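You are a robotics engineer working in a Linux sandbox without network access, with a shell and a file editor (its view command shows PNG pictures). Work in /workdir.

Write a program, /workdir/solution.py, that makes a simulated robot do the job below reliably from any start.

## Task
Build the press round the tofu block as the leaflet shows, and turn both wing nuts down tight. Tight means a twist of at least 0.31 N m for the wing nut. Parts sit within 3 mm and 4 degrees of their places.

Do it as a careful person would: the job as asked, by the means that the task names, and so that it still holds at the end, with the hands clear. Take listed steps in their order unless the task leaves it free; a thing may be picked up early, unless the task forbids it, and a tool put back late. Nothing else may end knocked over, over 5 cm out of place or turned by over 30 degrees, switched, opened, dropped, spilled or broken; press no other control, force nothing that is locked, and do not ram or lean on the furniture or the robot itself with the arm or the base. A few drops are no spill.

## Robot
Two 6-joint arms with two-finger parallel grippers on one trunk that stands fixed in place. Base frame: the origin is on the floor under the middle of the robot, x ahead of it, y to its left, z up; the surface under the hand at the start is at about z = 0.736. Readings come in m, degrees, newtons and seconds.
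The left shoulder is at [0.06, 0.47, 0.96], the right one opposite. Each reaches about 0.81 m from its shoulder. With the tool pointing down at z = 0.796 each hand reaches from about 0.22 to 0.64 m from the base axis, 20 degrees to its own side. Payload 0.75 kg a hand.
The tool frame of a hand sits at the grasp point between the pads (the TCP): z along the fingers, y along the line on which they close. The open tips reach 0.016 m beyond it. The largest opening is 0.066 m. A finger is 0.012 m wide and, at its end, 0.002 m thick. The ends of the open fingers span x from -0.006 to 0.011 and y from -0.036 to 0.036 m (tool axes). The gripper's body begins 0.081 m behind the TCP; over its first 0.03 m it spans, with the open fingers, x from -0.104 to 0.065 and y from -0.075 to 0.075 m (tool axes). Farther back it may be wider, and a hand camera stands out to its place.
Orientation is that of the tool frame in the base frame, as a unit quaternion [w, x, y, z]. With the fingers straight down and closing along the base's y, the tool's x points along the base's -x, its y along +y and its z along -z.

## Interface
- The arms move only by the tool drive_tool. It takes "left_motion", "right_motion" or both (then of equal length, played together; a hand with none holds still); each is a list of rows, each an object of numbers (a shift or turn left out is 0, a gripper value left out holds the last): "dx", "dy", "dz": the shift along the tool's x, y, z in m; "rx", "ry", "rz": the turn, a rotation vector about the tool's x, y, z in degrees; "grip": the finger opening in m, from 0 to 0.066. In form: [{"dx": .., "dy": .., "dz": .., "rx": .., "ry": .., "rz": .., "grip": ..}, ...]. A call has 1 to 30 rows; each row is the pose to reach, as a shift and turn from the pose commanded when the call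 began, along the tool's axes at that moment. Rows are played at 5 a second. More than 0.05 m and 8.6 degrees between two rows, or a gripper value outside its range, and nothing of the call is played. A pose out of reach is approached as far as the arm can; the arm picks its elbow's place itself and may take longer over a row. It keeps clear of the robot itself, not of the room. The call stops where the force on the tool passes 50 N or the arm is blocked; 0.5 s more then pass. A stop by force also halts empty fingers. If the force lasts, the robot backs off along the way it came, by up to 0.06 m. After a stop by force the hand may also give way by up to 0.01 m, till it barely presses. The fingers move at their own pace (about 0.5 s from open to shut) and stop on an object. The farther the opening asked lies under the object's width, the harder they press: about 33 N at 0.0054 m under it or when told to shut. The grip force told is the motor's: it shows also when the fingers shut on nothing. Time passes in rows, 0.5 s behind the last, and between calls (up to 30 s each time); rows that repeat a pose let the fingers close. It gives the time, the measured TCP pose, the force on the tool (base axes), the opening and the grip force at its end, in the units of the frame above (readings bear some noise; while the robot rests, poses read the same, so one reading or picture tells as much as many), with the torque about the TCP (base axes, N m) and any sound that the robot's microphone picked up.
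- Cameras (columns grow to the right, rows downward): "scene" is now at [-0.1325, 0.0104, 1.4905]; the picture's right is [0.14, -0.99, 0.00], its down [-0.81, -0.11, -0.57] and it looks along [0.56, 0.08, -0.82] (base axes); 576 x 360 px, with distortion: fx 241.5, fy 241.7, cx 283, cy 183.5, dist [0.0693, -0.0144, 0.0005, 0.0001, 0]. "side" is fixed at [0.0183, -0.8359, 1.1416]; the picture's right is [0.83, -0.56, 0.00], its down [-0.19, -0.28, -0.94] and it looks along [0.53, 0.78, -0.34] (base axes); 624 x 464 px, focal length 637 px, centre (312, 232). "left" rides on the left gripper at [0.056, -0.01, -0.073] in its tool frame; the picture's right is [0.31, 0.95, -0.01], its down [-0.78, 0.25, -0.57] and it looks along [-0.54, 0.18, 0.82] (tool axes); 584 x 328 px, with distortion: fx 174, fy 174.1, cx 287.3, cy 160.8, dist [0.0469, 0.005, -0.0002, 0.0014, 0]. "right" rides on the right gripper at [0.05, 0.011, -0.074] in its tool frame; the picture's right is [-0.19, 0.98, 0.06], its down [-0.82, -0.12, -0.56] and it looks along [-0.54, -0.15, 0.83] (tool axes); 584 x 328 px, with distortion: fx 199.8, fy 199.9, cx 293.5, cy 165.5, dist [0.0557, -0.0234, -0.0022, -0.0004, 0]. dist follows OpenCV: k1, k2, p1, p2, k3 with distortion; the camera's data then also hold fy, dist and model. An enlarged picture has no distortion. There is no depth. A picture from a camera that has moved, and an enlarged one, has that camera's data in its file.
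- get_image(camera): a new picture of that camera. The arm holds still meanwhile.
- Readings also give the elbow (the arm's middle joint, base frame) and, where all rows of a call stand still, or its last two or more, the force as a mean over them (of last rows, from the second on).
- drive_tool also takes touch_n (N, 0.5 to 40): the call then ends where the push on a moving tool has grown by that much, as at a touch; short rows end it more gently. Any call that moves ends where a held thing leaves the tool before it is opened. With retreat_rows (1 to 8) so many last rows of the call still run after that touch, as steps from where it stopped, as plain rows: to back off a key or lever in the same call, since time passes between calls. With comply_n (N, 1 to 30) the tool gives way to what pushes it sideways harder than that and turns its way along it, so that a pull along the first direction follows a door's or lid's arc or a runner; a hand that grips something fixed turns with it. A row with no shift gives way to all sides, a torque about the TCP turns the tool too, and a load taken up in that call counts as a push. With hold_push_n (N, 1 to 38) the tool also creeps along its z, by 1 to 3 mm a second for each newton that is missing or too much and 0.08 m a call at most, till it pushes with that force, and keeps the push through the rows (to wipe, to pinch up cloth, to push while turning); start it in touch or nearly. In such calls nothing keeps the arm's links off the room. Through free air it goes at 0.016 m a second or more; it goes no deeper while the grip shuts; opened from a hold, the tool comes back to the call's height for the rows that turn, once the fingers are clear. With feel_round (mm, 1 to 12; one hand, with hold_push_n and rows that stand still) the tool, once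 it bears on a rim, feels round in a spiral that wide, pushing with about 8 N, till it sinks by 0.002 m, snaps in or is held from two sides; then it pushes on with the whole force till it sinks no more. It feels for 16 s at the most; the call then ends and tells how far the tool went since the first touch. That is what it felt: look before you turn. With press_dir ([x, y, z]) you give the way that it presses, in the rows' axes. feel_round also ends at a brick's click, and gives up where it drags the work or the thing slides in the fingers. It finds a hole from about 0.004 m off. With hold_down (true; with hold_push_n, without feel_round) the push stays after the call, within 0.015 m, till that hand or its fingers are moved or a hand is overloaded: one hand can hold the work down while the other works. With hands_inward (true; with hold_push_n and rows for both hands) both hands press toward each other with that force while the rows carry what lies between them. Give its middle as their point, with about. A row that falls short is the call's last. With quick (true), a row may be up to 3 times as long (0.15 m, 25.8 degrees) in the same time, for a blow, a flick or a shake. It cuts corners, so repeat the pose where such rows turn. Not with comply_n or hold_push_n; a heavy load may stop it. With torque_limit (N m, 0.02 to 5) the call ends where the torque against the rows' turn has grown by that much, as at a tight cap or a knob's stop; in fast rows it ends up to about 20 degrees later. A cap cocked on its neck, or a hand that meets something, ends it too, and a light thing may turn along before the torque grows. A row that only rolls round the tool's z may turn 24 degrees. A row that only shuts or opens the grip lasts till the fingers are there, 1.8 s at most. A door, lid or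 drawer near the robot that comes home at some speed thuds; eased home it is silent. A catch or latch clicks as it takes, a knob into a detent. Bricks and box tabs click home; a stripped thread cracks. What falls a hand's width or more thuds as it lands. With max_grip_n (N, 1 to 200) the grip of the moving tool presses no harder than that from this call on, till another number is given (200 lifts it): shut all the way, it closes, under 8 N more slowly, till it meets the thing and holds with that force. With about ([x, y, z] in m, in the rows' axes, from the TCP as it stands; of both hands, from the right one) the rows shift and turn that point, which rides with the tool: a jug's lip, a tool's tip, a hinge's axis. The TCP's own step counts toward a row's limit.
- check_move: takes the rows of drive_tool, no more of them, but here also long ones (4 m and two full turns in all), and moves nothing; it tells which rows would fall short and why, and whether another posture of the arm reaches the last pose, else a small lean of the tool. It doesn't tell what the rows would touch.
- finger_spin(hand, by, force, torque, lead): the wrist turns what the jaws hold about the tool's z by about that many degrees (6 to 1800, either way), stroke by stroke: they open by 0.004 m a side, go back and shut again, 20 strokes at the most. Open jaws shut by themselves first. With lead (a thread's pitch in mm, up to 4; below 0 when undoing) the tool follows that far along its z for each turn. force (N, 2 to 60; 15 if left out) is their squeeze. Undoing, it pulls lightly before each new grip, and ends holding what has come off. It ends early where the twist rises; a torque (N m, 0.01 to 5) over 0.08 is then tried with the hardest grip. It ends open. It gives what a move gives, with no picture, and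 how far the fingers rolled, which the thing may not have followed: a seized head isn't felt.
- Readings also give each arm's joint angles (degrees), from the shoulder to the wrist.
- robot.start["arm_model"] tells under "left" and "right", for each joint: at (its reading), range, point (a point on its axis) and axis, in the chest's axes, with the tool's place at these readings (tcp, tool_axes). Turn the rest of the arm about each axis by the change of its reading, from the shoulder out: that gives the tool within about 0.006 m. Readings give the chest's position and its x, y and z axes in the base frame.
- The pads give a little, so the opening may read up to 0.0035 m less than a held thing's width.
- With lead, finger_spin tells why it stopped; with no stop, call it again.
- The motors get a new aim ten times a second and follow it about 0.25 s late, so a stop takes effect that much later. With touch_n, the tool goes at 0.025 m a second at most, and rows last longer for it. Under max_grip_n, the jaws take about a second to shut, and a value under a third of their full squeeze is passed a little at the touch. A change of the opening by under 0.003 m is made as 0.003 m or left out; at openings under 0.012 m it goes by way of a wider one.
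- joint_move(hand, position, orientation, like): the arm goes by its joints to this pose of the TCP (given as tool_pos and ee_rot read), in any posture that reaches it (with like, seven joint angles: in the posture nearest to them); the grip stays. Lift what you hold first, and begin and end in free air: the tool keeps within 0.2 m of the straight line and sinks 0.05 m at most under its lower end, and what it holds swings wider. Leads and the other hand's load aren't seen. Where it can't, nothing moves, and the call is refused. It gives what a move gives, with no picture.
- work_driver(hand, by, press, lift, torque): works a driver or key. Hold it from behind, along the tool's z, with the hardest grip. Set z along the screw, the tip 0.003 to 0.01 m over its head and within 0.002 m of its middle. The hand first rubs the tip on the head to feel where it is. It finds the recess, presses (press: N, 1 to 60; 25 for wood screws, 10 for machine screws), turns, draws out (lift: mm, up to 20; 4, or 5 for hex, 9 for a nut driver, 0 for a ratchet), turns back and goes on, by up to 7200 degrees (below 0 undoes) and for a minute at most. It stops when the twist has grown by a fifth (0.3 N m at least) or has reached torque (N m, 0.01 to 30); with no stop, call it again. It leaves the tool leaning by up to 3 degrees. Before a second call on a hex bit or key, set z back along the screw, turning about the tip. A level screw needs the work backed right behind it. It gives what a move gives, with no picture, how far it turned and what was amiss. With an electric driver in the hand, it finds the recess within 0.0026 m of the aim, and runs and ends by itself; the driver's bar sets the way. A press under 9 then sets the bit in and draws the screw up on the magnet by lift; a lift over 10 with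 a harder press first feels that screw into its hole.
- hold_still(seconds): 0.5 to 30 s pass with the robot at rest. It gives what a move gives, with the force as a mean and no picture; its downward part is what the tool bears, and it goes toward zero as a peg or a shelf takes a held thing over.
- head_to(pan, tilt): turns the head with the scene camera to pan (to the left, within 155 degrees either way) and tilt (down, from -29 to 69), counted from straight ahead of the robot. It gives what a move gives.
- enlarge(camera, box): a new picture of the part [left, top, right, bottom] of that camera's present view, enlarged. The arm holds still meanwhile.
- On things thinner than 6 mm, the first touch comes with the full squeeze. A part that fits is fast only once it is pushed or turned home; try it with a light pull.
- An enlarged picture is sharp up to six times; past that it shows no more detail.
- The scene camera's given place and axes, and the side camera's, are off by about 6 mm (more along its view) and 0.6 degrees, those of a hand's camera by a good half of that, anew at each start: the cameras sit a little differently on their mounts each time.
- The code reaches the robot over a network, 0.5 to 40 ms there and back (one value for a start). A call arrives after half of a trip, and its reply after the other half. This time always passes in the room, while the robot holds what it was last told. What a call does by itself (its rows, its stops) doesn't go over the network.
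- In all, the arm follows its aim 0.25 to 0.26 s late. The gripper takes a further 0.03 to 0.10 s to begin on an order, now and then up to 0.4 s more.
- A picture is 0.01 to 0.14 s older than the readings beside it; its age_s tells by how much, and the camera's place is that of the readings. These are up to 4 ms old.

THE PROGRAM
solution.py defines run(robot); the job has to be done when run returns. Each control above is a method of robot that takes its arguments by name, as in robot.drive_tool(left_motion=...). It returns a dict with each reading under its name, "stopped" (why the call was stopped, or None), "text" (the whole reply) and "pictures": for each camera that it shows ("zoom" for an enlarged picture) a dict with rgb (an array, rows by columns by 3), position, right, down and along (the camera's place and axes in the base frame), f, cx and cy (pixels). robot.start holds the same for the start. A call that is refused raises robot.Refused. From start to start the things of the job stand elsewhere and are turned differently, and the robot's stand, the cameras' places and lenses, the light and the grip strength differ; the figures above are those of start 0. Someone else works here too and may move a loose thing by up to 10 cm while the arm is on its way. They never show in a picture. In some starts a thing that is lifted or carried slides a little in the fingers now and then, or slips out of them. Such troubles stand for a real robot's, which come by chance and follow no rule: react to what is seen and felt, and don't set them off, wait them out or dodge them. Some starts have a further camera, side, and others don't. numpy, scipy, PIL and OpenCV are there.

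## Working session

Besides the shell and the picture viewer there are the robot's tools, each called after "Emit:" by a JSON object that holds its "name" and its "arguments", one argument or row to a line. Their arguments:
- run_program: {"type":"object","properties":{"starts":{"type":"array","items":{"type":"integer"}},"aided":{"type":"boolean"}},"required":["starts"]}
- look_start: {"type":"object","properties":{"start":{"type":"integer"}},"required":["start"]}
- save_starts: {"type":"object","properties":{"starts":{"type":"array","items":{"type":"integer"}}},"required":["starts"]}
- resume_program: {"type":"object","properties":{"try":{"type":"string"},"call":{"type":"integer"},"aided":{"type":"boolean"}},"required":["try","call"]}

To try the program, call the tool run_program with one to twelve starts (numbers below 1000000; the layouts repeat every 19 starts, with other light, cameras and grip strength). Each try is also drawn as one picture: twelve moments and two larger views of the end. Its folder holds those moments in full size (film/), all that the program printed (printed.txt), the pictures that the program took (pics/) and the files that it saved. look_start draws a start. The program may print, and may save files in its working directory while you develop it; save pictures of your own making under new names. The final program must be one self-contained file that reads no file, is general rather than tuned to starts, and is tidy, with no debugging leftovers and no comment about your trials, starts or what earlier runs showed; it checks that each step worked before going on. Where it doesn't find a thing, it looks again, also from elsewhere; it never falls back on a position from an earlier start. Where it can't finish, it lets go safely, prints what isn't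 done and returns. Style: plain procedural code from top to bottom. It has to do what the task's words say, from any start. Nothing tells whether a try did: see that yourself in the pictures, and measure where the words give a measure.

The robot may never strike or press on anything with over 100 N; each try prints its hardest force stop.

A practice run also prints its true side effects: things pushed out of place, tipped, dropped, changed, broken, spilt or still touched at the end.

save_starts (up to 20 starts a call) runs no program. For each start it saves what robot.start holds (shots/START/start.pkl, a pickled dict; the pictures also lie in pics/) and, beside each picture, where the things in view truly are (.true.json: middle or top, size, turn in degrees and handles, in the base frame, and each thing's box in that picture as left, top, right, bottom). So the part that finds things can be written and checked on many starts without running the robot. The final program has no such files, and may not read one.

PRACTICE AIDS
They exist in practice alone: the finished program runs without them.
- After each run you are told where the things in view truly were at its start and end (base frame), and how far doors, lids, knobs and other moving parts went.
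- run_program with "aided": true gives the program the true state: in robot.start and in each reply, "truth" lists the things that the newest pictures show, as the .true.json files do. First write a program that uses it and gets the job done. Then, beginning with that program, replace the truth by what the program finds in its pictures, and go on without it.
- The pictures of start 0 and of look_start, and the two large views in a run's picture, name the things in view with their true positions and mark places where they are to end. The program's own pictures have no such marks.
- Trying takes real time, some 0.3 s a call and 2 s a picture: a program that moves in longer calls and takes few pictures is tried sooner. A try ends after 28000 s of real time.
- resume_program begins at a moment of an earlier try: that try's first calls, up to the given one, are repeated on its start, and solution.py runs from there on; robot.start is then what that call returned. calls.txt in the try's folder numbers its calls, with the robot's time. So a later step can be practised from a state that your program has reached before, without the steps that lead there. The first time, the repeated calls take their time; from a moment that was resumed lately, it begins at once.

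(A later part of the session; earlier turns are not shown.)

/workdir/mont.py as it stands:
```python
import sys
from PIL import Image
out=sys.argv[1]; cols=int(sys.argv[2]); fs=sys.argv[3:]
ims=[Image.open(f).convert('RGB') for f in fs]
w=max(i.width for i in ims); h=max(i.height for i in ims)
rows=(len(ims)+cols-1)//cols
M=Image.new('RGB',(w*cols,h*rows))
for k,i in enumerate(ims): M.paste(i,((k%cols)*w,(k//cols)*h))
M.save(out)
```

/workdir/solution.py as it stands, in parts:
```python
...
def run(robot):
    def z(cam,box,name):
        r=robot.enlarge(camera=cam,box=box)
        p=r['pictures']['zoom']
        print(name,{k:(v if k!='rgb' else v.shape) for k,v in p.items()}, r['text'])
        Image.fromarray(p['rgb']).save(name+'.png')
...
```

View /tmp/m.png

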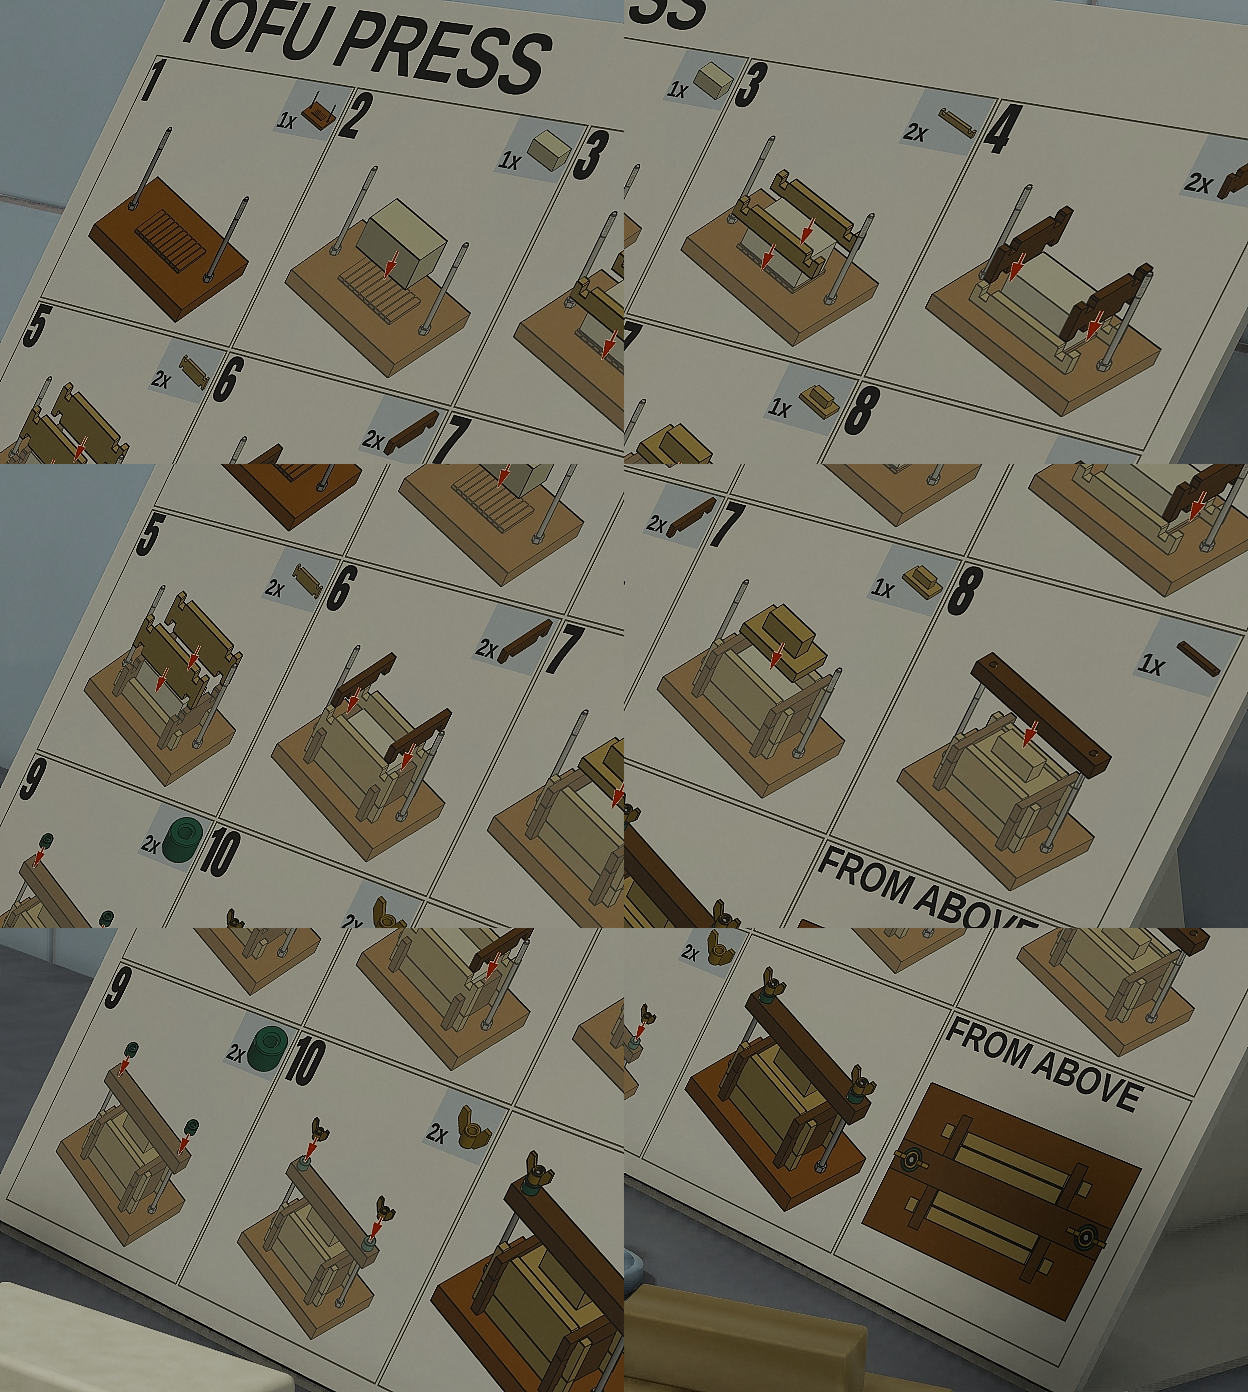

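View /tmp/m2.png

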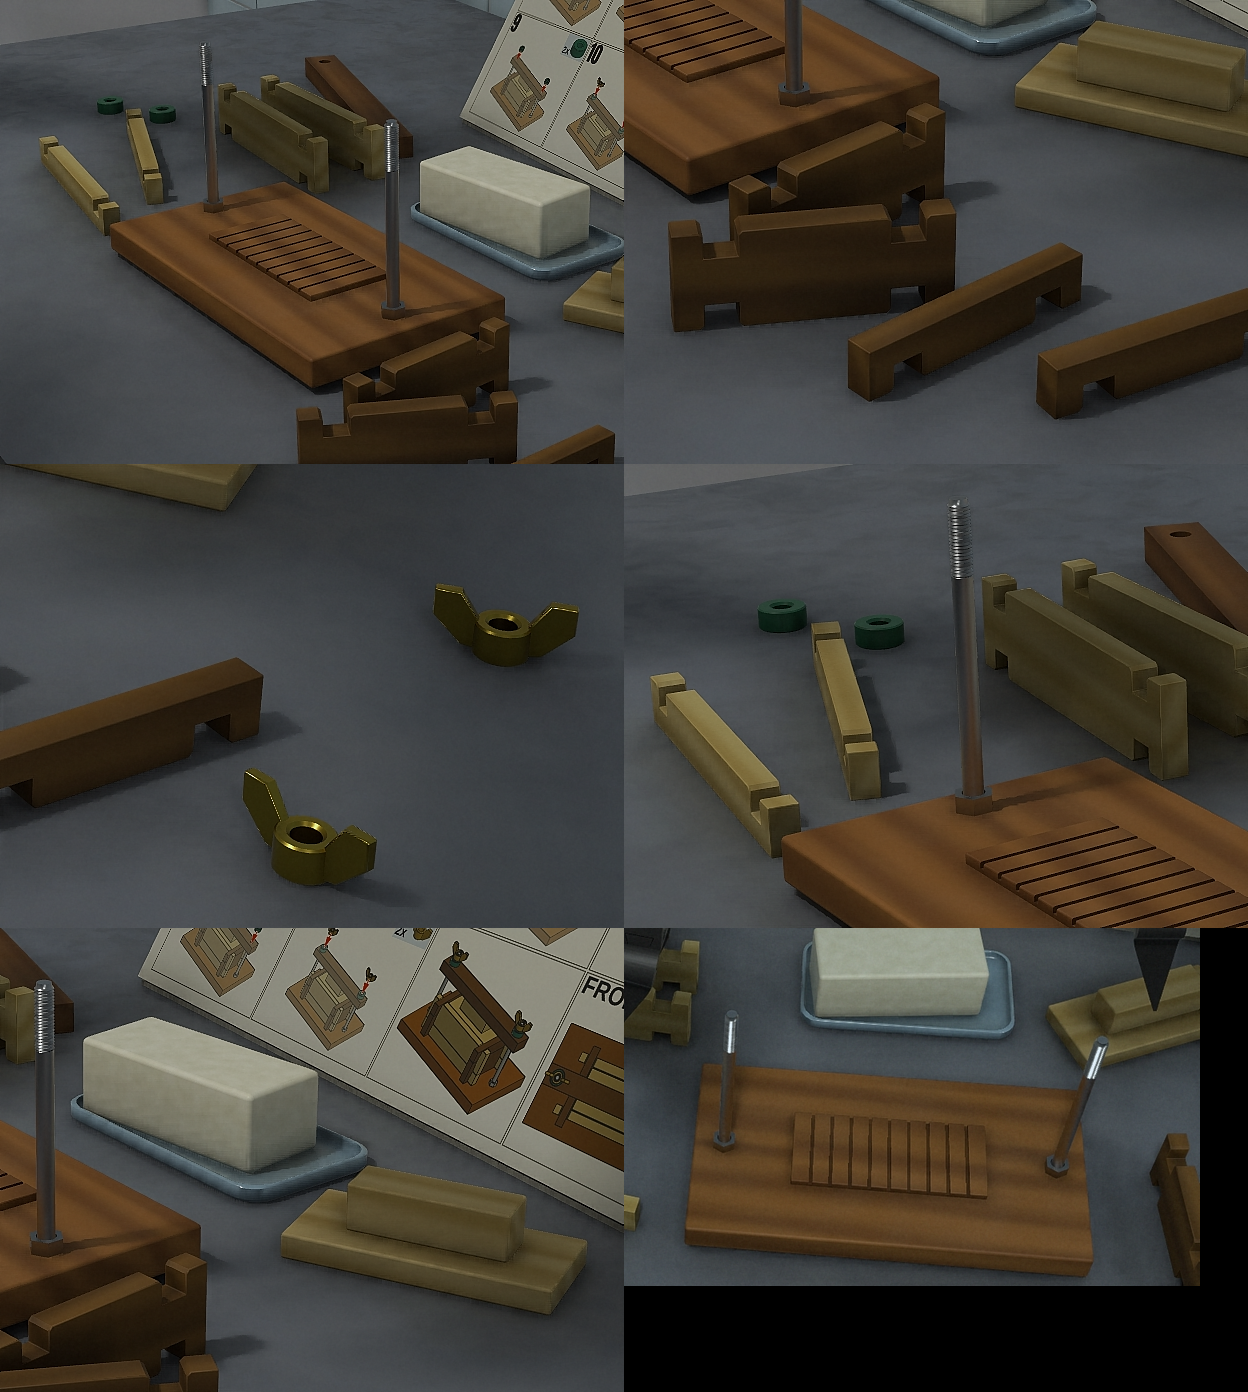

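```bash
cd /workdir; python3 - <<'E'
import json,glob,pickle
for s in range(9):
    T={}
    for f in glob.glob(f'shots/{s}/pics/*.true.json'):
        for t in json.load(open(f))['things']:
            T[(t['name'],tuple(t['centre']))]=t
    print('start',s,len(T))
    seen=set();o=[]
    for k in sorted(T):
        t=T[k]
        n=''.join(w[0] for w in t['name'].split())
        o.append(f"{n}({t['centre'][0]:.2f},{t['centre'][1]:.2f},{t['yaw']:.0f})"+('' if n in seen else str([int(round(x*1000)) for x in t['size']]).replace(' ','')))
        seen.add(n)
    print(' '.join(o), t['foot_top_z'])
    d=pickle.load(open(f'shots/{s}/start.pkl','rb'))
    print({k:(v['f'],v['rgb'].shape[:2]) for k,v in d['pictures'].items()}, d['pictures']['scene']['position'],d['head pan, tilt'])
E
```

```text
start 0 16
cb(0.69,0.23,-107)[252,29,19] neb(0.43,-0.34,5)[109,12,21] neb(0.47,-0.40,-6) nsb(0.41,0.18,-97)[175,12,21] nsb(0.48,0.21,-110) pb(0.46,-0.06,-88)[252,140,142] pc(0.52,0.36,-59)[21,21,10] pc(0.54,0.31,-84) pp(0.62,-0.24,-63)[123,57,35] tb(0.63,-0.06,99)[118,52,41] web(0.39,-0.29,-25)[109,12,41] web(0.43,-0.25,7) wsb(0.57,0.17,-94)[175,12,41] wsb(0.62,0.17,-90) wn(0.49,-0.47,-88)[43,16,21] wn(0.63,-0.42,-55) [0.736, 0.757]
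{'scene': (241.5, (360, 576)), 'right': (199.8, (328, 584)), 'left': (174.0, (328, 584)), 'side': (637.4, (464, 624))} [-0.1325  0.0104  1.4905] [8.0, 55.2]
start 1 16
cb(0.72,0.15,-95)[264,30,19] neb(0.52,-0.34,10)[115,13,22] neb(0.61,-0.39,-6) nsb(0.45,0.19,-87)[184,13,22] nsb(0.53,0.25,-100) pb(0.48,-0.06,-101)[264,147,149] pc(0.64,0.28,-95)[22,22,11] pc(0.73,0.33,-49) pp(0.65,-0.29,-105)[129,59,37] tb(0.67,-0.08,102)[123,54,43] web(0.47,-0.30,-13)[115,13,43] web(0.53,-0.24,2) wsb(0.58,0.19,-97)[184,13,43] wsb(0.64,0.15,-90) wn(0.61,-0.44,-96)[45,17,22] wn(0.70,-0.36,-64) [0.748, 0.77]
{'scene': (259.3, (360, 576)), 'right': (240.7, (328, 584)), 'left': (197.5, (328, 584)), 'side': (637.4, (464, 624))} [-0.1244 -0.0032  1.5005] [-2.2, 48.0]
start 2 16
cb(0.67,0.14,-96)[235,27,17] neb(0.37,-0.39,21)[102,12,19] neb(0.50,-0.35,-9) nsb(0.40,0.24,-80)[164,12,19] nsb(0.50,0.26,-100) pb(0.46,-0.02,-90)[235,131,133] pc(0.49,0.40,-73)[20,20,10] pc(0.68,0.36,-86) pp(0.62,-0.27,-92)[115,53,33] tb(0.61,-0.09,83)[110,48,39] web(0.38,-0.24,-19)[102,12,39] web(0.49,-0.26,12) wsb(0.57,0.23,-77)[164,12,39] wsb(0.63,0.19,-93) wn(0.47,-0.45,-65)[40,15,19] wn(0.75,-0.35,-31) [0.733, 0.752]
{'scene': (214.8, (360, 576)), 'right': (189.6, (328, 584)), 'left': (179.7, (328, 584)), 'side': (637.4, (464, 624))} [-0.1294 -0.0225  1.4977] [-16.2, 50.0]
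start 3 16
cb(0.69,0.33,-98)[251,29,18] neb(0.45,-0.32,-7)[109,12,21] neb(0.52,-0.27,18) nsb(0.38,0.29,-133)[175,12,21] nsb(0.50,0.26,-65) pb(0.50,0.03,-94)[251,140,142] pc(0.45,0.45,-108)[21,21,10] pc(0.53,0.49,-78) pp(0.71,-0.20,-100)[122,57,35] tb(0.66,0.04,-98)[117,51,41] web(0.47,-0.18,16)[109,12,41] web(0.54,-0.22,3) wsb(0.55,0.29,-78)[175,12,41] wsb(0.60,0.25,-86) wn(0.56,-0.35,-30)[43,16,21] wn(0.69,-0.34,-39) [0.747, 0.768]
{'scene': (303.6, (360, 576)), 'right': (176.0, (328, 584)), 'left': (183.4, (328, 584)), 'side': (623.3, (464, 624))} [-0.1281 -0.0076  1.4956] [-5.5, 51.5]
start 4 16
cb(0.69,0.25,-89)[257,30,19] neb(0.49,-0.38,-48)[112,13,21] neb(0.55,-0.32,-2) nsb(0.47,0.24,-112)[179,13,21] nsb(0.51,0.21,-95) pb(0.49,-0.06,-93)[257,143,146] pc(0.48,0.42,-80)[21,21,11] pc(0.64,0.40,-65) pp(0.74,-0.26,-89)[126,58,36] tb(0.64,-0.03,88)[120,53,42] web(0.56,-0.24,4)[112,13,42] web(0.57,-0.28,6) wsb(0.57,0.26,-84)[179,13,42] wsb(0.63,0.19,-78) wn(0.57,-0.41,-38)[44,17,21] wn(0.67,-0.28,-39) [0.74, 0.761]
{'scene': (297.2, (360, 576)), 'right': (182.6, (328, 584)), 'left': (207.2, (328, 584)), 'side': (559.8, (464, 624))} [-0.1279 -0.0055  1.4955] [-4.0, 51.5]
start 5 16
cb(0.68,0.20,-92)[247,28,18] neb(0.43,-0.31,-41)[107,12,20] neb(0.62,-0.27,52) nsb(0.45,0.25,-90)[172,12,20] nsb(0.50,0.23,-97) pb(0.46,-0.03,-102)[247,138,140] pc(0.53,0.38,-56)[21,21,10] pc(0.63,0.38,-103) pp(0.72,-0.21,-66)[120,56,34] tb(0.63,-0.05,79)[115,51,41] web(0.42,-0.24,8)[107,12,41] web(0.56,-0.21,35) wsb(0.56,0.23,-93)[172,12,41] wsb(0.62,0.26,-96) wn(0.55,-0.43,-32)[43,16,20] wn(0.76,-0.37,-60) [0.737, 0.758]
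{'scene': (256.2, (360, 576)), 'right': (219.3, (328, 584)), 'left': (207.3, (328, 584)), 'side': (602.2, (464, 624))} [-0.1292  0.0131  1.4951] [9.5, 51.8]
start 6 16
cb(0.70,0.21,-80)[243,28,18] neb(0.50,-0.40,-3)[106,12,20] neb(0.51,-0.34,-13) nsb(0.44,0.19,-94)[170,12,20] nsb(0.48,0.22,-99) pb(0.49,-0.07,-80)[243,136,138] pc(0.50,0.37,-82)[20,20,10] pc(0.57,0.38,-82) pp(0.64,-0.27,-71)[119,55,34] tb(0.64,-0.08,92)[114,50,40] web(0.47,-0.26,-23)[106,12,40] web(0.51,-0.22,3) wsb(0.57,0.24,-98)[170,12,40] wsb(0.63,0.20,-87) wn(0.57,-0.43,-98)[42,16,20] wn(0.65,-0.47,-97) [0.744, 0.764]
{'scene': (292.3, (360, 576)), 'right': (206.0, (328, 584)), 'left': (215.2, (328, 584)), 'side': (637.4, (464, 624))} [-0.1346  0.0105  1.4882] [8.3, 57.0]
start 7 16
cb(0.70,0.20,-99)[252,29,19] neb(0.47,-0.39,-18)[110,12,21] neb(0.53,-0.35,-6) nsb(0.44,0.19,-99)[176,12,21] nsb(0.49,0.20,-97) pb(0.47,-0.07,-100)[252,141,143] pc(0.47,0.35,-101)[21,21,10] pc(0.57,0.36,-139) pp(0.63,-0.30,-76)[123,57,35] tb(0.61,-0.11,95)[118,52,41] web(0.40,-0.31,1)[110,12,41] web(0.42,-0.24,6) wsb(0.59,0.16,-87)[176,12,41] wsb(0.64,0.22,-103) wn(0.59,-0.48,-12)[43,16,21] wn(0.64,-0.47,-103) [0.749, 0.77]
{'scene': (234.7, (360, 576)), 'right': (165.8, (328, 584)), 'left': (171.1, (328, 584)), 'side': (590.7, (464, 624))} [-0.1159 -0.014   1.5186] [-8.7, 36.2]
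start 8 16
cb(0.70,0.21,-84)[245,28,18] neb(0.51,-0.35,-15)[106,12,20] neb(0.55,-0.44,-6) nsb(0.43,0.13,-86)[170,12,20] nsb(0.53,0.23,-97) pb(0.55,-0.01,-105)[245,136,138] pc(0.52,0.39,-72)[20,20,10] pc(0.57,0.36,-44) pp(0.68,-0.28,-48)[119,55,34] tb(0.67,-0.09,-92)[114,50,40] web(0.50,-0.27,41)[106,12,40] web(0.51,-0.19,21) wsb(0.58,0.23,-101)[170,12,40] wsb(0.64,0.22,-90) wn(0.66,-0.44,-82)[42,16,20] wn(0.73,-0.43,-76) [0.731, 0.751]
{'scene': (221.9, (360, 576)), 'right': (203.6, (328, 584)), 'left': (175.6, (328, 584)), 'side': (617.8, (464, 624))} [-0.1165  0.0158  1.518 ] [9.9, 36.6]
```

```bash
cd /workdir; cat > devlog.py <<'E'
import pickle, time
class Log:
    def __init__(s, robot):
        s.robot=robot; s.start=robot.start; s.Refused=robot.Refused
        s.f=open('log.pkl','wb'); s.rec('start',{},robot.start)
    def rec(s,name,kw,r):
        r=dict(r); r['pictures']={k:{a:b for a,b in v.items() if a!='rgb'} for k,v in r.get('pictures',{}).items()}
        pickle.dump((name,kw,r),s.f); s.f.flush()
    def __getattr__(s,name):
        def f(**kw):
            r=getattr(s.robot,name)(**kw); s.rec(name,kw,r); return r
        return f
E
cat > solution.py <<'E'
import numpy as np, time, os
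from scipy.spatial.transform import Rotation as Rot
from devlog import Log
def quat(yaw):
    R=Rot.from_euler('z',yaw,degrees=True)*Rot.from_quat([0,1,0,0])
    q=R.as_quat(); return [q[3],q[0],q[1],q[2]]
def box(p,P,zoom):
    d=np.array(P)-p['position']; z=d@p['along']
    u=p['cx']+p['f']*(d@p['right'])/z; v=p['cy']+p['f']*(d@p['down'])/z
    h,w=p['rgb'].shape[:2]
    u=np.clip(u,w/zoom/2,w-w/zoom/2); v=np.clip(v,h/zoom/2,h-h/zoom/2)
    return [int(u-w/zoom/2),int(v-h/zoom/2),int(u+w/zoom/2),int(v+h/zoom/2)]
def run(robot):
    robot=Log(robot)
    side=robot.start['pictures']['side']
    t=time.time()
    r=robot.hold_still(seconds=1); print(r['text'], list(r), list(r['pictures']))
    r=robot.check_move(right_motion=[{'dx':-0.6}]); print(r)
    r=robot.joint_move(hand='left',position=[0.3,0.45,1.0],orientation=quat(0)); print(r['text'],time.time()-t)
    for yaw in (0,55,100,145):
        r=robot.joint_move(hand='right',position=[0.36,-0.35,0.97],orientation=quat(yaw)); print(r['time'],r['right_tool_pos'],r['right_ee_rot'],r['right_joint angles'],time.time()-t)
        r=robot.enlarge(camera='side',box=box(side,[0.36,-0.35,1.04],2.0))
        r=robot.get_image(camera='right')
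    print(r['text'],list(r))
    r=robot.drive_tool(right_motion=[{'grip':0.012}]); print(r['text'],list(r['pictures']),time.time()-t)
    for yaw in (145,55):
        r=robot.joint_move(hand='right',position=[0.36,-0.35,0.97],orientation=quat(yaw)); print(r['time'],r['right_tool_pos'],r['right_ee_rot'],r['right_joint angles'],time.time()-t)
        r=robot.enlarge(camera='side',box=box(side,[0.36,-0.35,1.01],3.3))
        r=robot.get_image(camera='right')
    for th in robot.start['truth']:
        if th['name'] in ('wide end board','narrow end board','wing nut','pressing plate'):
            robot.enlarge(camera='side',box=box(side,th['centre'],5.5))
    print(time.time()-t)
E
```

```text
(no output)
```

Emit:
{"name": "run_program", "arguments": {
  "starts": [0],
  "aided": true
}}

```text
start 0: the program crashed; ended at 0 s after 0 calls; force stops 0; side effects: none; picture: runs/003_start0/film.png
truly, at the start (base frame, m): press base middle [0.459, -0.061, 0.808], turned -88.0 degrees; tofu block middle [0.627, -0.06, 0.761], turned 99.0 degrees; narrow side board middle [0.411, 0.181, 0.747], turned -97.0 degrees; narrow side board middle [0.48, 0.214, 0.747], turned -110.0 degrees; wide end board middle [0.433, -0.247, 0.757], turned 7.0 degrees; wide end board middle [0.39, -0.29, 0.757], turned -25.0 degrees; wide side board middle [0.57, 0.168, 0.757], turned -94.0 degrees; wide side board middle [0.616, 0.169, 0.757], turned -90.0 degrees; narrow end board middle [0.426, -0.342, 0.747], turned 5.0 degrees; narrow end board middle [0.474, -0.399, 0.747], turned -6.0 degrees; pressing plate middle [0.624, -0.236, 0.754], turned -63.0 degrees; cross bar middle [0.69, 0.232, 0.746], turned -107.0 degrees; press collar middle [0.517, 0.362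, 0.742], turned -59.0 degrees; press collar middle [0.544, 0.313, 0.742], turned -84.0 degrees; wing nut middle [0.487, -0.465, 0.747], turned -88.0 degrees; wing nut middle [0.627, -0.422, 0.747], turned -55.0 degrees
truly, at the end (base frame, m): press base middle [0.459, -0.061, 0.808], turned -88.0 degrees; tofu block middle [0.627, -0.06, 0.761], turned 99.0 degrees; narrow side board middle [0.411, 0.181, 0.747], turned -97.0 degrees; narrow side board middle [0.48, 0.214, 0.747], turned -110.0 degrees; wide end board middle [0.433, -0.247, 0.757], turned 7.0 degrees; wide end board middle [0.39, -0.29, 0.757], turned -25.0 degrees; wide side board middle [0.57, 0.168, 0.757], turned -94.0 degrees; wide side board middle [0.616, 0.169, 0.757], turned -90.0 degrees; narrow end board middle [0.426, -0.342, 0.747], turned 5.0 degrees; narrow end board middle [0.474, -0.399, 0.747], turned -6.0 degrees; pressing plate middle [0.624, -0.236, 0.754], turned -63.0 degrees; cross bar middle [0.69, 0.232, 0.746], turned -107.0 degrees; press collar middle [0.517, 0.362, 0.742], turned -59.0 degrees; press collar middle [0.544, 0.313, 0.742], turned -84.0 degrees; wing nut middle [0.487, -0.465, 0.747], turned -88.0 degrees; wing nut middle [0.627, -0.422, 0.747], turned -55.0 degrees
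Traceback (most recent call last):
  File "solution.py", line 3, in <module>
    from devlog import Log
ModuleNotFoundError: No module named 'devlog'
```

```bash
cd /workdir; grep -v "from devlog" solution.py > /tmp/s.py; cat devlog.py /tmp/s.py > solution.py
```

```text
(no output)
```

Emit:
{"name": "run_program", "arguments": {
  "starts": [0],
  "aided": true
}}

```text
start 0: the program ran to its end; ended at 13 s after 29 calls; force stops 0; side effects: none; picture: runs/004_start0/film.png
truly, at the start (base frame, m): press base middle [0.459, -0.061, 0.808], turned -88.0 degrees; tofu block middle [0.627, -0.06, 0.761], turned 99.0 degrees; narrow side board middle [0.411, 0.181, 0.747], turned -97.0 degrees; narrow side board middle [0.48, 0.214, 0.747], turned -110.0 degrees; wide end board middle [0.433, -0.247, 0.757], turned 7.0 degrees; wide end board middle [0.39, -0.29, 0.757], turned -25.0 degrees; wide side board middle [0.57, 0.168, 0.757], turned -94.0 degrees; wide side board middle [0.616, 0.169, 0.757], turned -90.0 degrees; narrow end board middle [0.426, -0.342, 0.747], turned 5.0 degrees; narrow end board middle [0.474, -0.399, 0.747], turned -6.0 degrees; pressing plate middle [0.624, -0.236, 0.754], turned -63.0 degrees; cross bar middle [0.69, 0.232, 0.746], turned -107.0 degrees; press collar middle [0.517, 0.362, 0.742], turned -59.0 degrees; press collar middle [0.544, 0.313, 0.742], turned -84.0 degrees; wing nut middle [0.487, -0.465, 0.747], turned -88.0 degrees; wing nut middle [0.627, -0.422, 0.747], turned -55.0 degrees
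truly, at the end (base frame, m): press base middle [0.459, -0.061, 0.808], turned -88.0 degrees; tofu block middle [0.627, -0.06, 0.761], turned 99.0 degrees; narrow side board middle [0.411, 0.181, 0.747], turned -97.0 degrees; narrow side board middle [0.48, 0.214, 0.747], turned -110.0 degrees; wide end board middle [0.433, -0.247, 0.757], turned 7.0 degrees; wide end board middle [0.39, -0.29, 0.757], turned -25.0 degrees; wide side board middle [0.57, 0.168, 0.757], turned -94.0 degrees; wide side board middle [0.616, 0.169, 0.757], turned -90.0 degrees; narrow end board middle [0.426, -0.342, 0.747], turned 5.0 degrees; narrow end board middle [0.474, -0.399, 0.747], turned -6.0 degrees; pressing plate middle [0.624, -0.236, 0.754], turned -63.0 degrees; cross bar middle [0.69, 0.232, 0.746], turned -107.0 degrees; press collar middle [0.517, 0.362, 0.742], turned -59.0 degrees; press collar middle [0.544, 0.313, 0.742], turned -84.0 degrees; wing nut middle [0.487, -0.465, 0.747], turned -88.0 degrees; wing nut middle [0.627, -0.422, 0.747], turned -55.0 degrees
, 'pictures': {}}
time: 3.3
left_tool_pos: [0.2998, 0.4494, 0.9962]
left_ee_rot: [-0.01, -0.001, 1.0, 0.002]
left_contact_force: [3.3, -0.7, 1.1]
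left_ft_torque: [0.02, 0.03, 0.02]
left_width: 0.066
left_gripper_force: 0.1
left_joint angles: [5.0, -20.2, 0.0, 123.0, -0.1, 78.4, 5.0]
left_elbow: [0.0129, 0.4738, 1.2622]
right_tool_pos: [0.3703, -0.1929, 1.0211]
right_ee_rot: [-0.009, -0.003, 1.0, -0.008]
right_contact_force: [-1.7, -0.8, -0.8]
right_ft_torque: [0.05, -0.01, 0.01]
right_width: 0.066
right_gripper_force: 0.1
right_joint angles: [41.8, 12.1, 0.0, 81.7, 0.0, 87.5, 41.4]
right_elbow: [0.1509, -0.3891, 1.241]
chest position: [0.0001, -0.0001, 0.9601]
chest axes: [[1.0, 0.0001, 0.0], [-0.0001, 1.0, 0.0], [0.0, 0.0, 1.0]]
head pan, tilt: [8.0, 55.2] 1.5857841968536377
4.6 [0.359, -0.3485, 0.9635] [-0.011, 0.0, 1.0, -0.005] [22.2, -2.8, 0.0, 112.2, -0.1, 72.1, 22.2] 2.2404439449310303
6.2 [0.3582, -0.3492, 0.9631] [-0.011, -0.46, 0.888, 0.001] [22.1, -3.1, 0.0, 112.5, -0.1, 71.9, -32.7] 3.8794164657592773
7.6 [0.3588, -0.3485, 0.9633] [0.008, 0.765, -0.644, -0.006] [22.1, -3.1, 0.0, 112.5, 0.1, 71.7, -77.8] 5.410796403884888
9.0 [0.3589, -0.349, 0.9633] [0.006, 0.953, -0.302, -0.007] [22.1, -3.1, 0.0, 112.5, 0.0, 71.7, -122.7] 6.849699974060059
taken ['stopped', 'text', 'taken', 'truth', 'pictures']
time: 10.2
left_tool_pos: [0.2995, 0.4493, 0.9959]
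left_ee_rot: [-0.01, -0.001, 1.0, 0.001]
left_contact_force: [3.0, -0.7, 1.6]
left_mean force: [3.26, -1.07, 0.98]
left_ft_torque: [0.05, 0.07, 0.01]
left_width: 0.066
left_gripper_force: 0.1
left_joint angles: [5.0, -20.2, 0.0, 123.1, 0.0, 78.3, 5.0]
left_elbow: [0.0118, 0.4739, 1.2621]
right_tool_pos: [0.3581, -0.3496, 0.9632]
right_ee_rot: [0.007, 0.953, -0.301, -0.009]
right_contact_force: [0.5, 0.3, -0.2]
right_mean force: [2.5, 1.53, -0.26]
right_ft_torque: [0.01, -0.04, -0.02]
right_width: 0.0117
right_gripper_force: 0.0
right_joint angles: [22.0, -3.1, 0.0, 112.5, -0.1, 71.9, -122.9]
right_elbow: [0.1, -0.4539, 1.2629]
right joints allow a turn about the tool's z of: [290.0, -50.0]
chest position: [0.0001, -0.0001, 0.9601]
chest axes: [[1.0, 0.0, 0.0], [0.0, 1.0, 0.0], [0.0, 0.0, 1.0]]
head pan, tilt: [8.0, 55.2] [] 8.055493354797363
11.0 [0.3581, -0.3496, 0.9632] [0.007, 0.953, -0.301, -0.009] [22.0, -3.1, 0.0, 112.5, -0.1, 71.9, -122.9] 8.410284042358398
12.9 [0.3584, -0.35, 0.9632] [-0.01, -0.466, 0.885, -0.001] [22.0, -3.1, 0.0, 112.5, -0.2, 71.9, -33.6] 10.102612495422363
13.249611377716064
```

```bash
cd /workdir/runs/004_start0; grep -n "stopped'" printed.txt | cut -c1-700; ls pics | grep png | tr '\n' ' '; cat calls.txt | head -8 | cut -c1-200; cd pics; Z=($(ls *zoom.png)); python3 /workdir/mont.py /tmp/m.png 3 ${Z[@]:0:6};  python3 /workdir/mont.py /tmp/m2.png 2 $(ls *right.png | tail -n 6)
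```

```text
22:head pan, tilt: [8.0, 55.2] ['stopped', 'text', 'time', 'left_tool_pos', 'left_ee_rot', 'left_contact_force', 'left_mean force', 'left_ft_torque', 'left_width', 'left_gripper_force', 'left_joint angles', 'left_elbow', 'right_tool_pos', 'right_ee_rot', 'right_contact_force', 'right_mean force', 'right_ft_torque', 'right_width', 'right_gripper_force', 'right_joint angles', 'right_elbow', 'chest position', 'chest axes', 'head pan, tilt', 'truth', 'pictures'] []
23:{'stopped': None, 'text': 'right hand would fall short: row 1 (row 1: the arm is stretched; short by 0.447 m and 0.0 degrees; no clear posture reaches the last pose from here)', 'right hand would fall short': 'row 1 (row 1: the arm is stretched; short by 0.447 m and 0.0 degrees; no clear posture reaches the last pose from here)', 'truth': [{'name': 'press base', 'centre': [0.459, -0.061, 0.808], 'size': [0.252, 0.14, 0.142], 'yaw': -88.0, 'tilt': 0, 'foot_top_z': [0.736, 0.879]}, {'name': 'tofu block', 'centre': [0.627, -0.06, 0.761], 'size': [0.118, 0.052, 0.041], 'yaw': 99.0, 'tilt': 0, 'foot_top_z': [0.74, 0.782]}, {'name': 'narrow side board', 'centre': [0.411, 0.181, 0.747], 'size': 
48:taken ['stopped', 'text', 'taken', 'truth', 'pictures']
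000_left.png 000_right.png 000_scene.png 000_side.png 005_zoom.png 006_right.png 009_zoom.png 010_right.png 012_zoom.png 013_right.png 015_zoom.png 016_right.png 019_zoom.png 020_right.png 023_zoom.png 024_right.png 025_zoom.png 026_zoom.png 027_zoom.png 028_zoom.png 029_zoom.png 030_zoom.png 031_zoom.png 1 1.6 s hold_still
2 1.6 s check_move
3 3.3 s joint_move
4 4.6 s joint_move
5 4.7 s enlarge
6 4.7 s get_image
7 6.2 s joint_move
8 6.2 s enlarge
```

View /tmp/m.png

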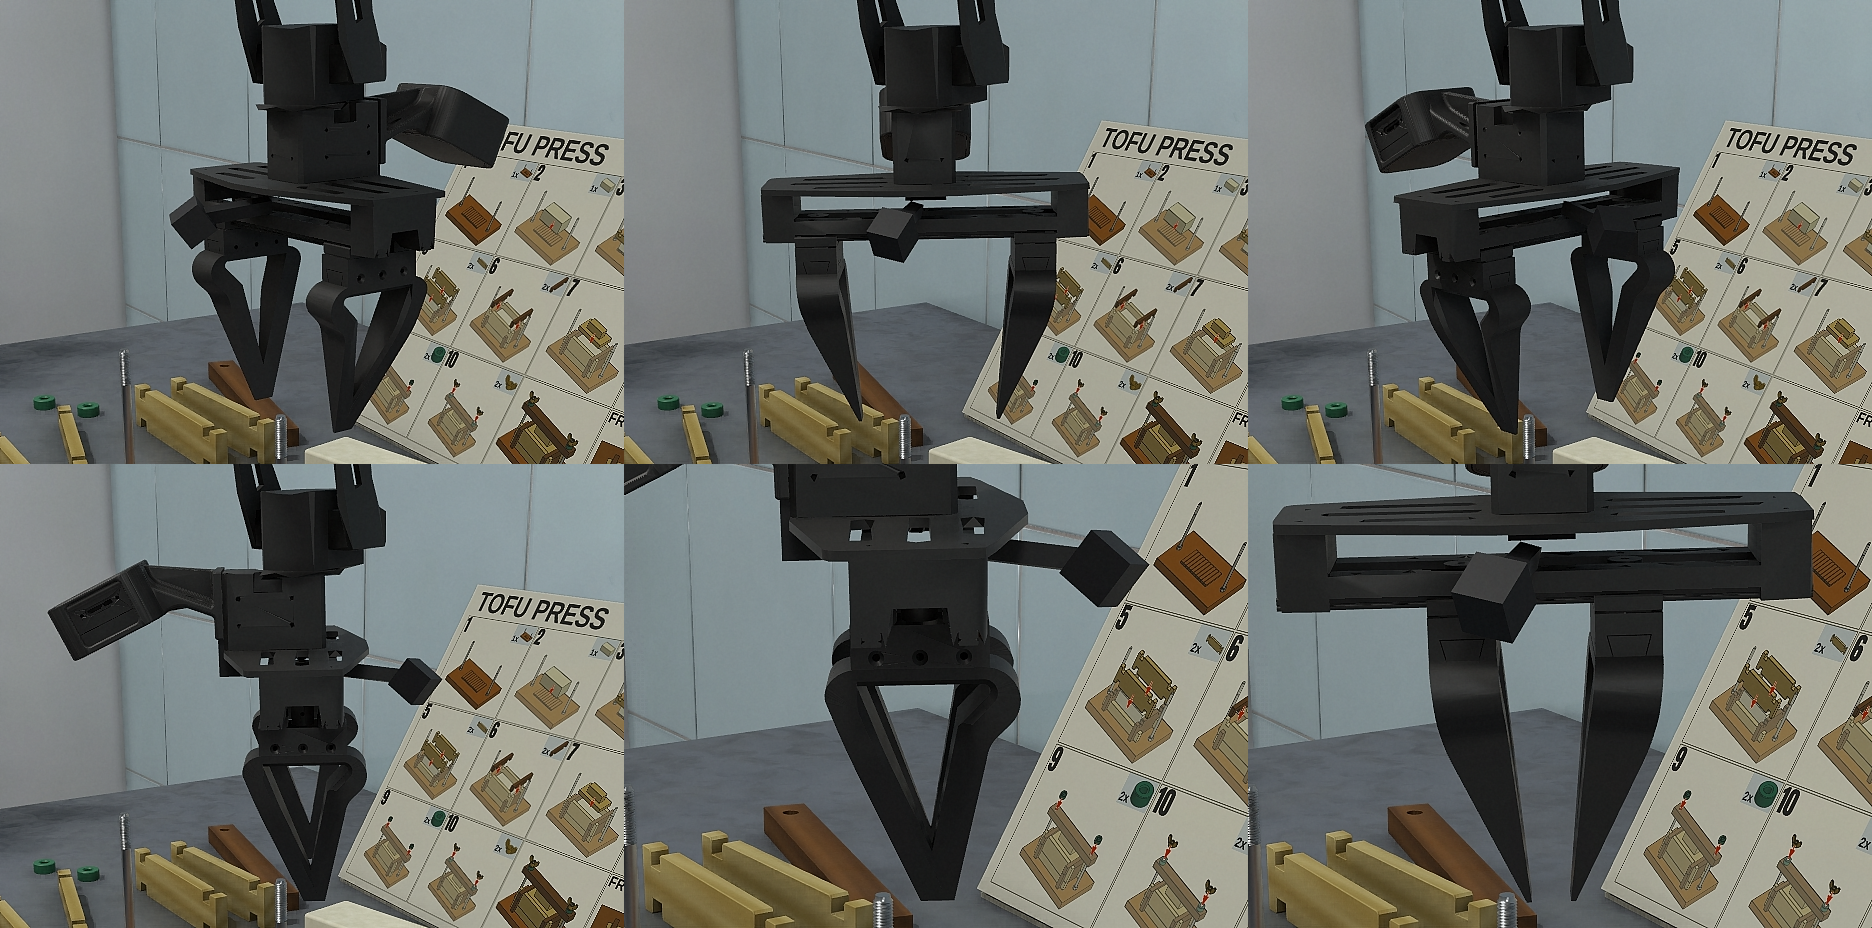

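View /tmp/m2.png

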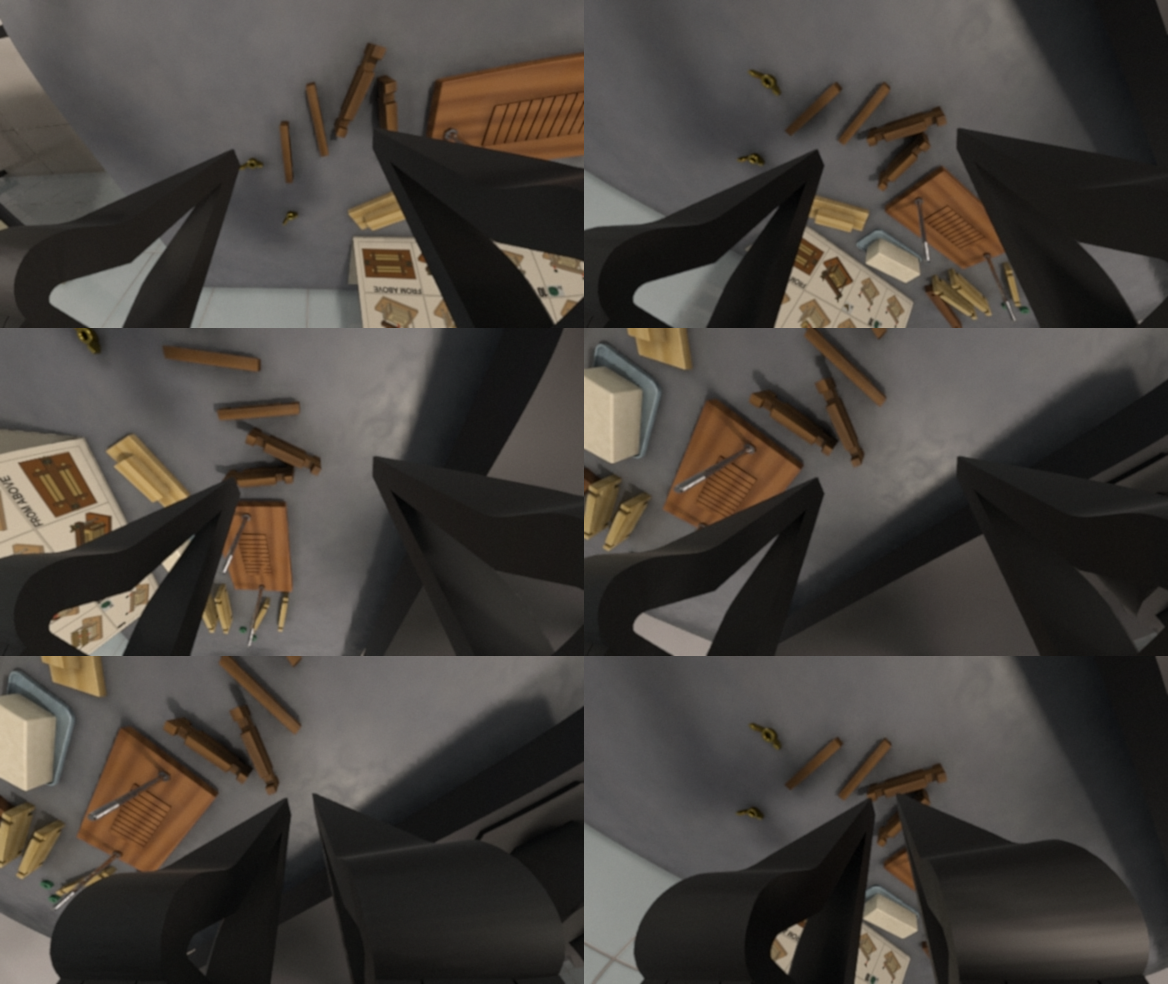

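```bash
cd /workdir/runs/004_start0/pics; python3 /workdir/mont.py /tmp/m.png 2 026_zoom.png 027_zoom.png 029_zoom.png 031_zoom.png
```

```text
(no output)
```

View /tmp/m.png

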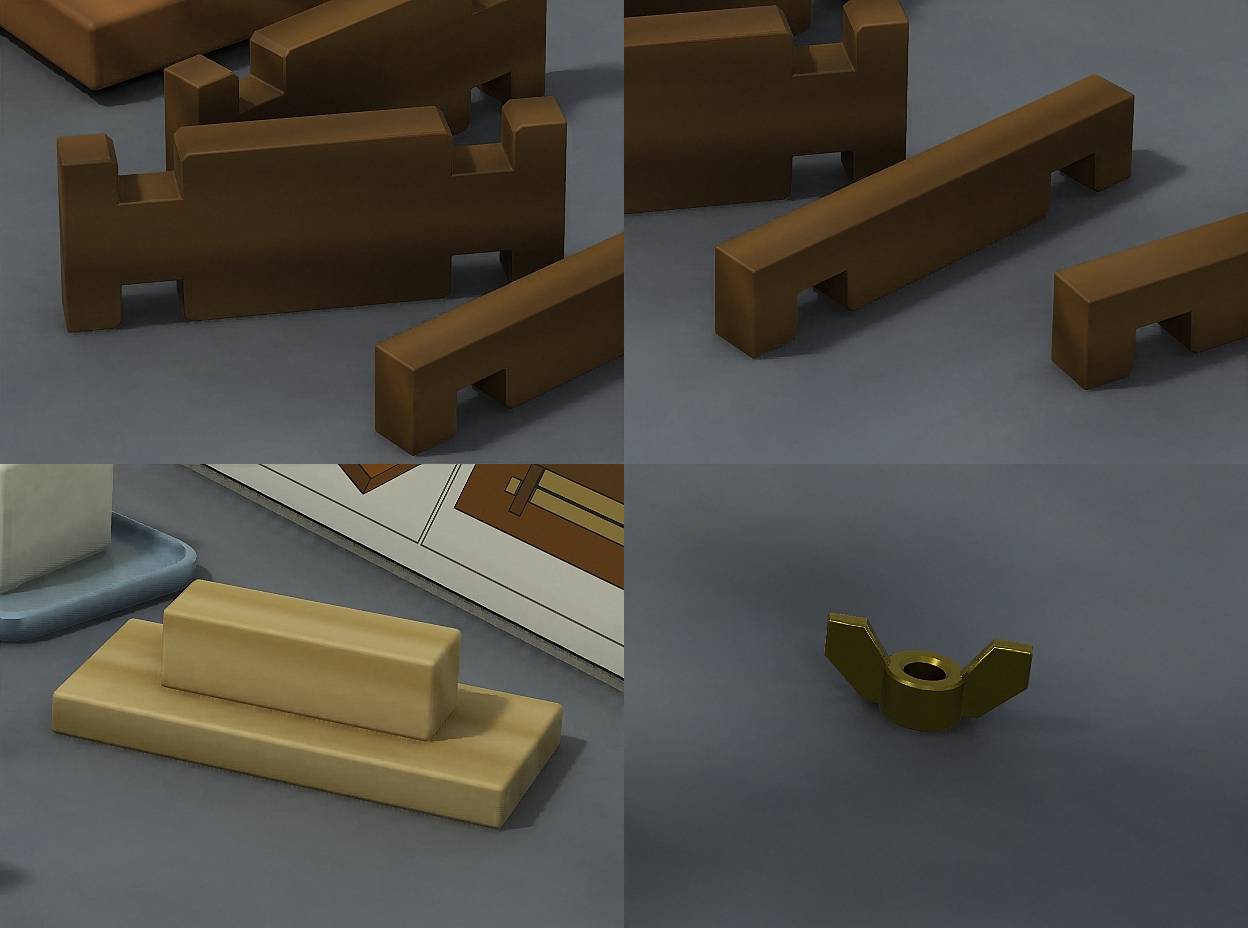

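```bash
cd /workdir; grep -ho '"tilt": [0-9.]*' shots/*/pics/*.true.json | sort | uniq -c
cat > /tmp/s.py <<'E'
import numpy as np, time, os
from scipy.spatial.transform import Rotation as Rot
def quat(yaw,pitch=0):
    R=Rot.from_euler('z',yaw,degrees=True)*Rot.from_quat([0,1,0,0])*Rot.from_euler('y',pitch,degrees=True)
    q=R.as_quat(); return [q[3],q[0],q[1],q[2]]
def box(p,P,zoom):
    d=np.array(P)-p['position']; z=d@p['along']
    u=p['cx']+p['f']*(d@p['right'])/z; v=p['cy']+p['f']*(d@p['down'])/z
    h,w=p['rgb'].shape[:2]
    u=np.clip(u,w/zoom/2,w-w/zoom/2); v=np.clip(v,h/zoom/2,h-h/zoom/2)
    return [int(u-w/zoom/2),int(v-h/zoom/2),int(u+w/zoom/2),int(v+h/zoom/2)]
def run(robot):
    robot=Log(robot)
    t=time.time()
    robot.joint_move(hand='left',position=[0.3,0.55,1.05],orientation=quat(-45))
    robot.joint_move(hand='right',position=[0.3,-0.55,1.05],orientation=quat(45))
    robot.head_to(pan=-2,tilt=48)
    sc=robot.get_image(camera='scene')['pictures']['scene']
    for P,z in (([.55,-.03,.75],2),([.55,.28,.75],3.5),([.55,-.03,.75],3.5),([.55,-.33,.75],3.5),([.47,-.06,.79],6)):
        robot.enlarge(camera='scene',box=box(sc,P,z))
    for hand,sg in (('right',-1),('left',1)):
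        for P,yaw in (([.46,-.06,.93],0),([.46,-.06,.93],-sg*90),([.46,-.06,.93],sg*90),([.46,-.06,1.02],0),([.6,-.06,.9],0),([.52,sg*.3,.88],0),([.52,sg*.3,.88],-sg*90),([.62,sg*.3,.88],-sg*90),([.42,sg*.3,.88],-sg*45),([.45,sg*.3,.82],-sg*90),([.5,sg*.42,.84],-sg*90),([.5,sg*.2,1.0],sg*45),([.49,-.06,.92],0)):
            try: robot.joint_move(hand=hand,position=P,orientation=quat(yaw))
            except robot.Refused as e: print(hand,P,yaw,e); continue
            robot.get_image(camera=hand)
        if hand=='right':
            for key,st in (('dx',.002),('dy',.002),('dz',.002),('rx',1.5),('ry',1.5),('rz',1.5)):
                for s in [1,1,1,-1,-1,-1,-1,-1,-1,1,1,1]:
                    robot.drive_tool(right_motion=[{key:s*st}])
                    robot.get_image(camera=hand)
        robot.joint_move(hand=hand,position=[0.3,sg*.55,1.05],orientation=quat(-sg*45))
    print(time.time()-t)
E
cat devlog.py /tmp/s.py > solution.py
```

```text
    576 "tilt": 0
```

Emit:
{"name": "run_program", "arguments": {
  "starts": [0],
  "aided": true
}}

```text
start 0: the program ran to its end; ended at 103 s after 198 calls; force stops 0; side effects: none; picture: runs/005_start0/film.png
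truly, at the start (base frame, m): press base middle [0.459, -0.061, 0.808], turned -88.0 degrees; tofu block middle [0.627, -0.06, 0.761], turned 99.0 degrees; narrow side board middle [0.411, 0.181, 0.747], turned -97.0 degrees; narrow side board middle [0.48, 0.214, 0.747], turned -110.0 degrees; wide end board middle [0.433, -0.247, 0.757], turned 7.0 degrees; wide end board middle [0.39, -0.29, 0.757], turned -25.0 degrees; wide side board middle [0.57, 0.168, 0.757], turned -94.0 degrees; wide side board middle [0.616, 0.169, 0.757], turned -90.0 degrees; narrow end board middle [0.426, -0.342, 0.747], turned 5.0 degrees; narrow end board middle [0.474, -0.399, 0.747], turned -6.0 degrees; pressing plate middle [0.624, -0.236, 0.754], turned -63.0 degrees; cross bar middle [0.69, 0.232, 0.746], turned -107.0 degrees; press collar middle [0.517, 0.362, 0.742], turned -59.0 degrees; press collar middle [0.544, 0.313, 0.742], turned -84.0 degrees; wing nut middle [0.487, -0.465, 0.747], turned -88.0 degrees; wing nut middle [0.627, -0.422, 0.747], turned -55.0 degrees
truly, at the end (base frame, m): press base middle [0.459, -0.061, 0.808], turned -88.0 degrees; tofu block middle [0.627, -0.06, 0.761], turned 99.0 degrees; narrow side board middle [0.411, 0.181, 0.747], turned -97.0 degrees; narrow side board middle [0.48, 0.214, 0.747], turned -110.0 degrees; wide end board middle [0.433, -0.247, 0.757], turned 7.0 degrees; wide end board middle [0.39, -0.29, 0.757], turned -25.0 degrees; wide side board middle [0.57, 0.168, 0.757], turned -94.0 degrees; wide side board middle [0.616, 0.169, 0.757], turned -90.0 degrees; narrow end board middle [0.426, -0.342, 0.747], turned 5.0 degrees; narrow end board middle [0.474, -0.399, 0.747], turned -6.0 degrees; pressing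 plate middle [0.624, -0.236, 0.754], turned -63.0 degrees; cross bar middle [0.69, 0.232, 0.746], turned -107.0 degrees; press collar middle [0.517, 0.362, 0.742], turned -59.0 degrees; press collar middle [0.544, 0.313, 0.742], turned -84.0 degrees; wing nut middle [0.487, -0.465, 0.747], turned -88.0 degrees; wing nut middle [0.627, -0.422, 0.747], turned -55.0 degrees
right [0.46, -0.06, 1.02] 0 it found no way there; nothing moved
right [0.6, -0.06, 0.9] 0 it found no way there; nothing moved
right [0.49, -0.06, 0.92] 0 it found no way there; nothing moved
left [0.46, -0.06, 0.93] 0 it found no way there; nothing moved
left [0.46, -0.06, 0.93] -90 it found no way there; nothing moved
left [0.46, -0.06, 0.93] 90 it found no way there; nothing moved
left [0.46, -0.06, 1.02] 0 it found no way there; nothing moved
left [0.6, -0.06, 0.9] 0 it found no way there; nothing moved
left [0.49, -0.06, 0.92] 0 it found no way there; nothing moved
84.89089918136597
```

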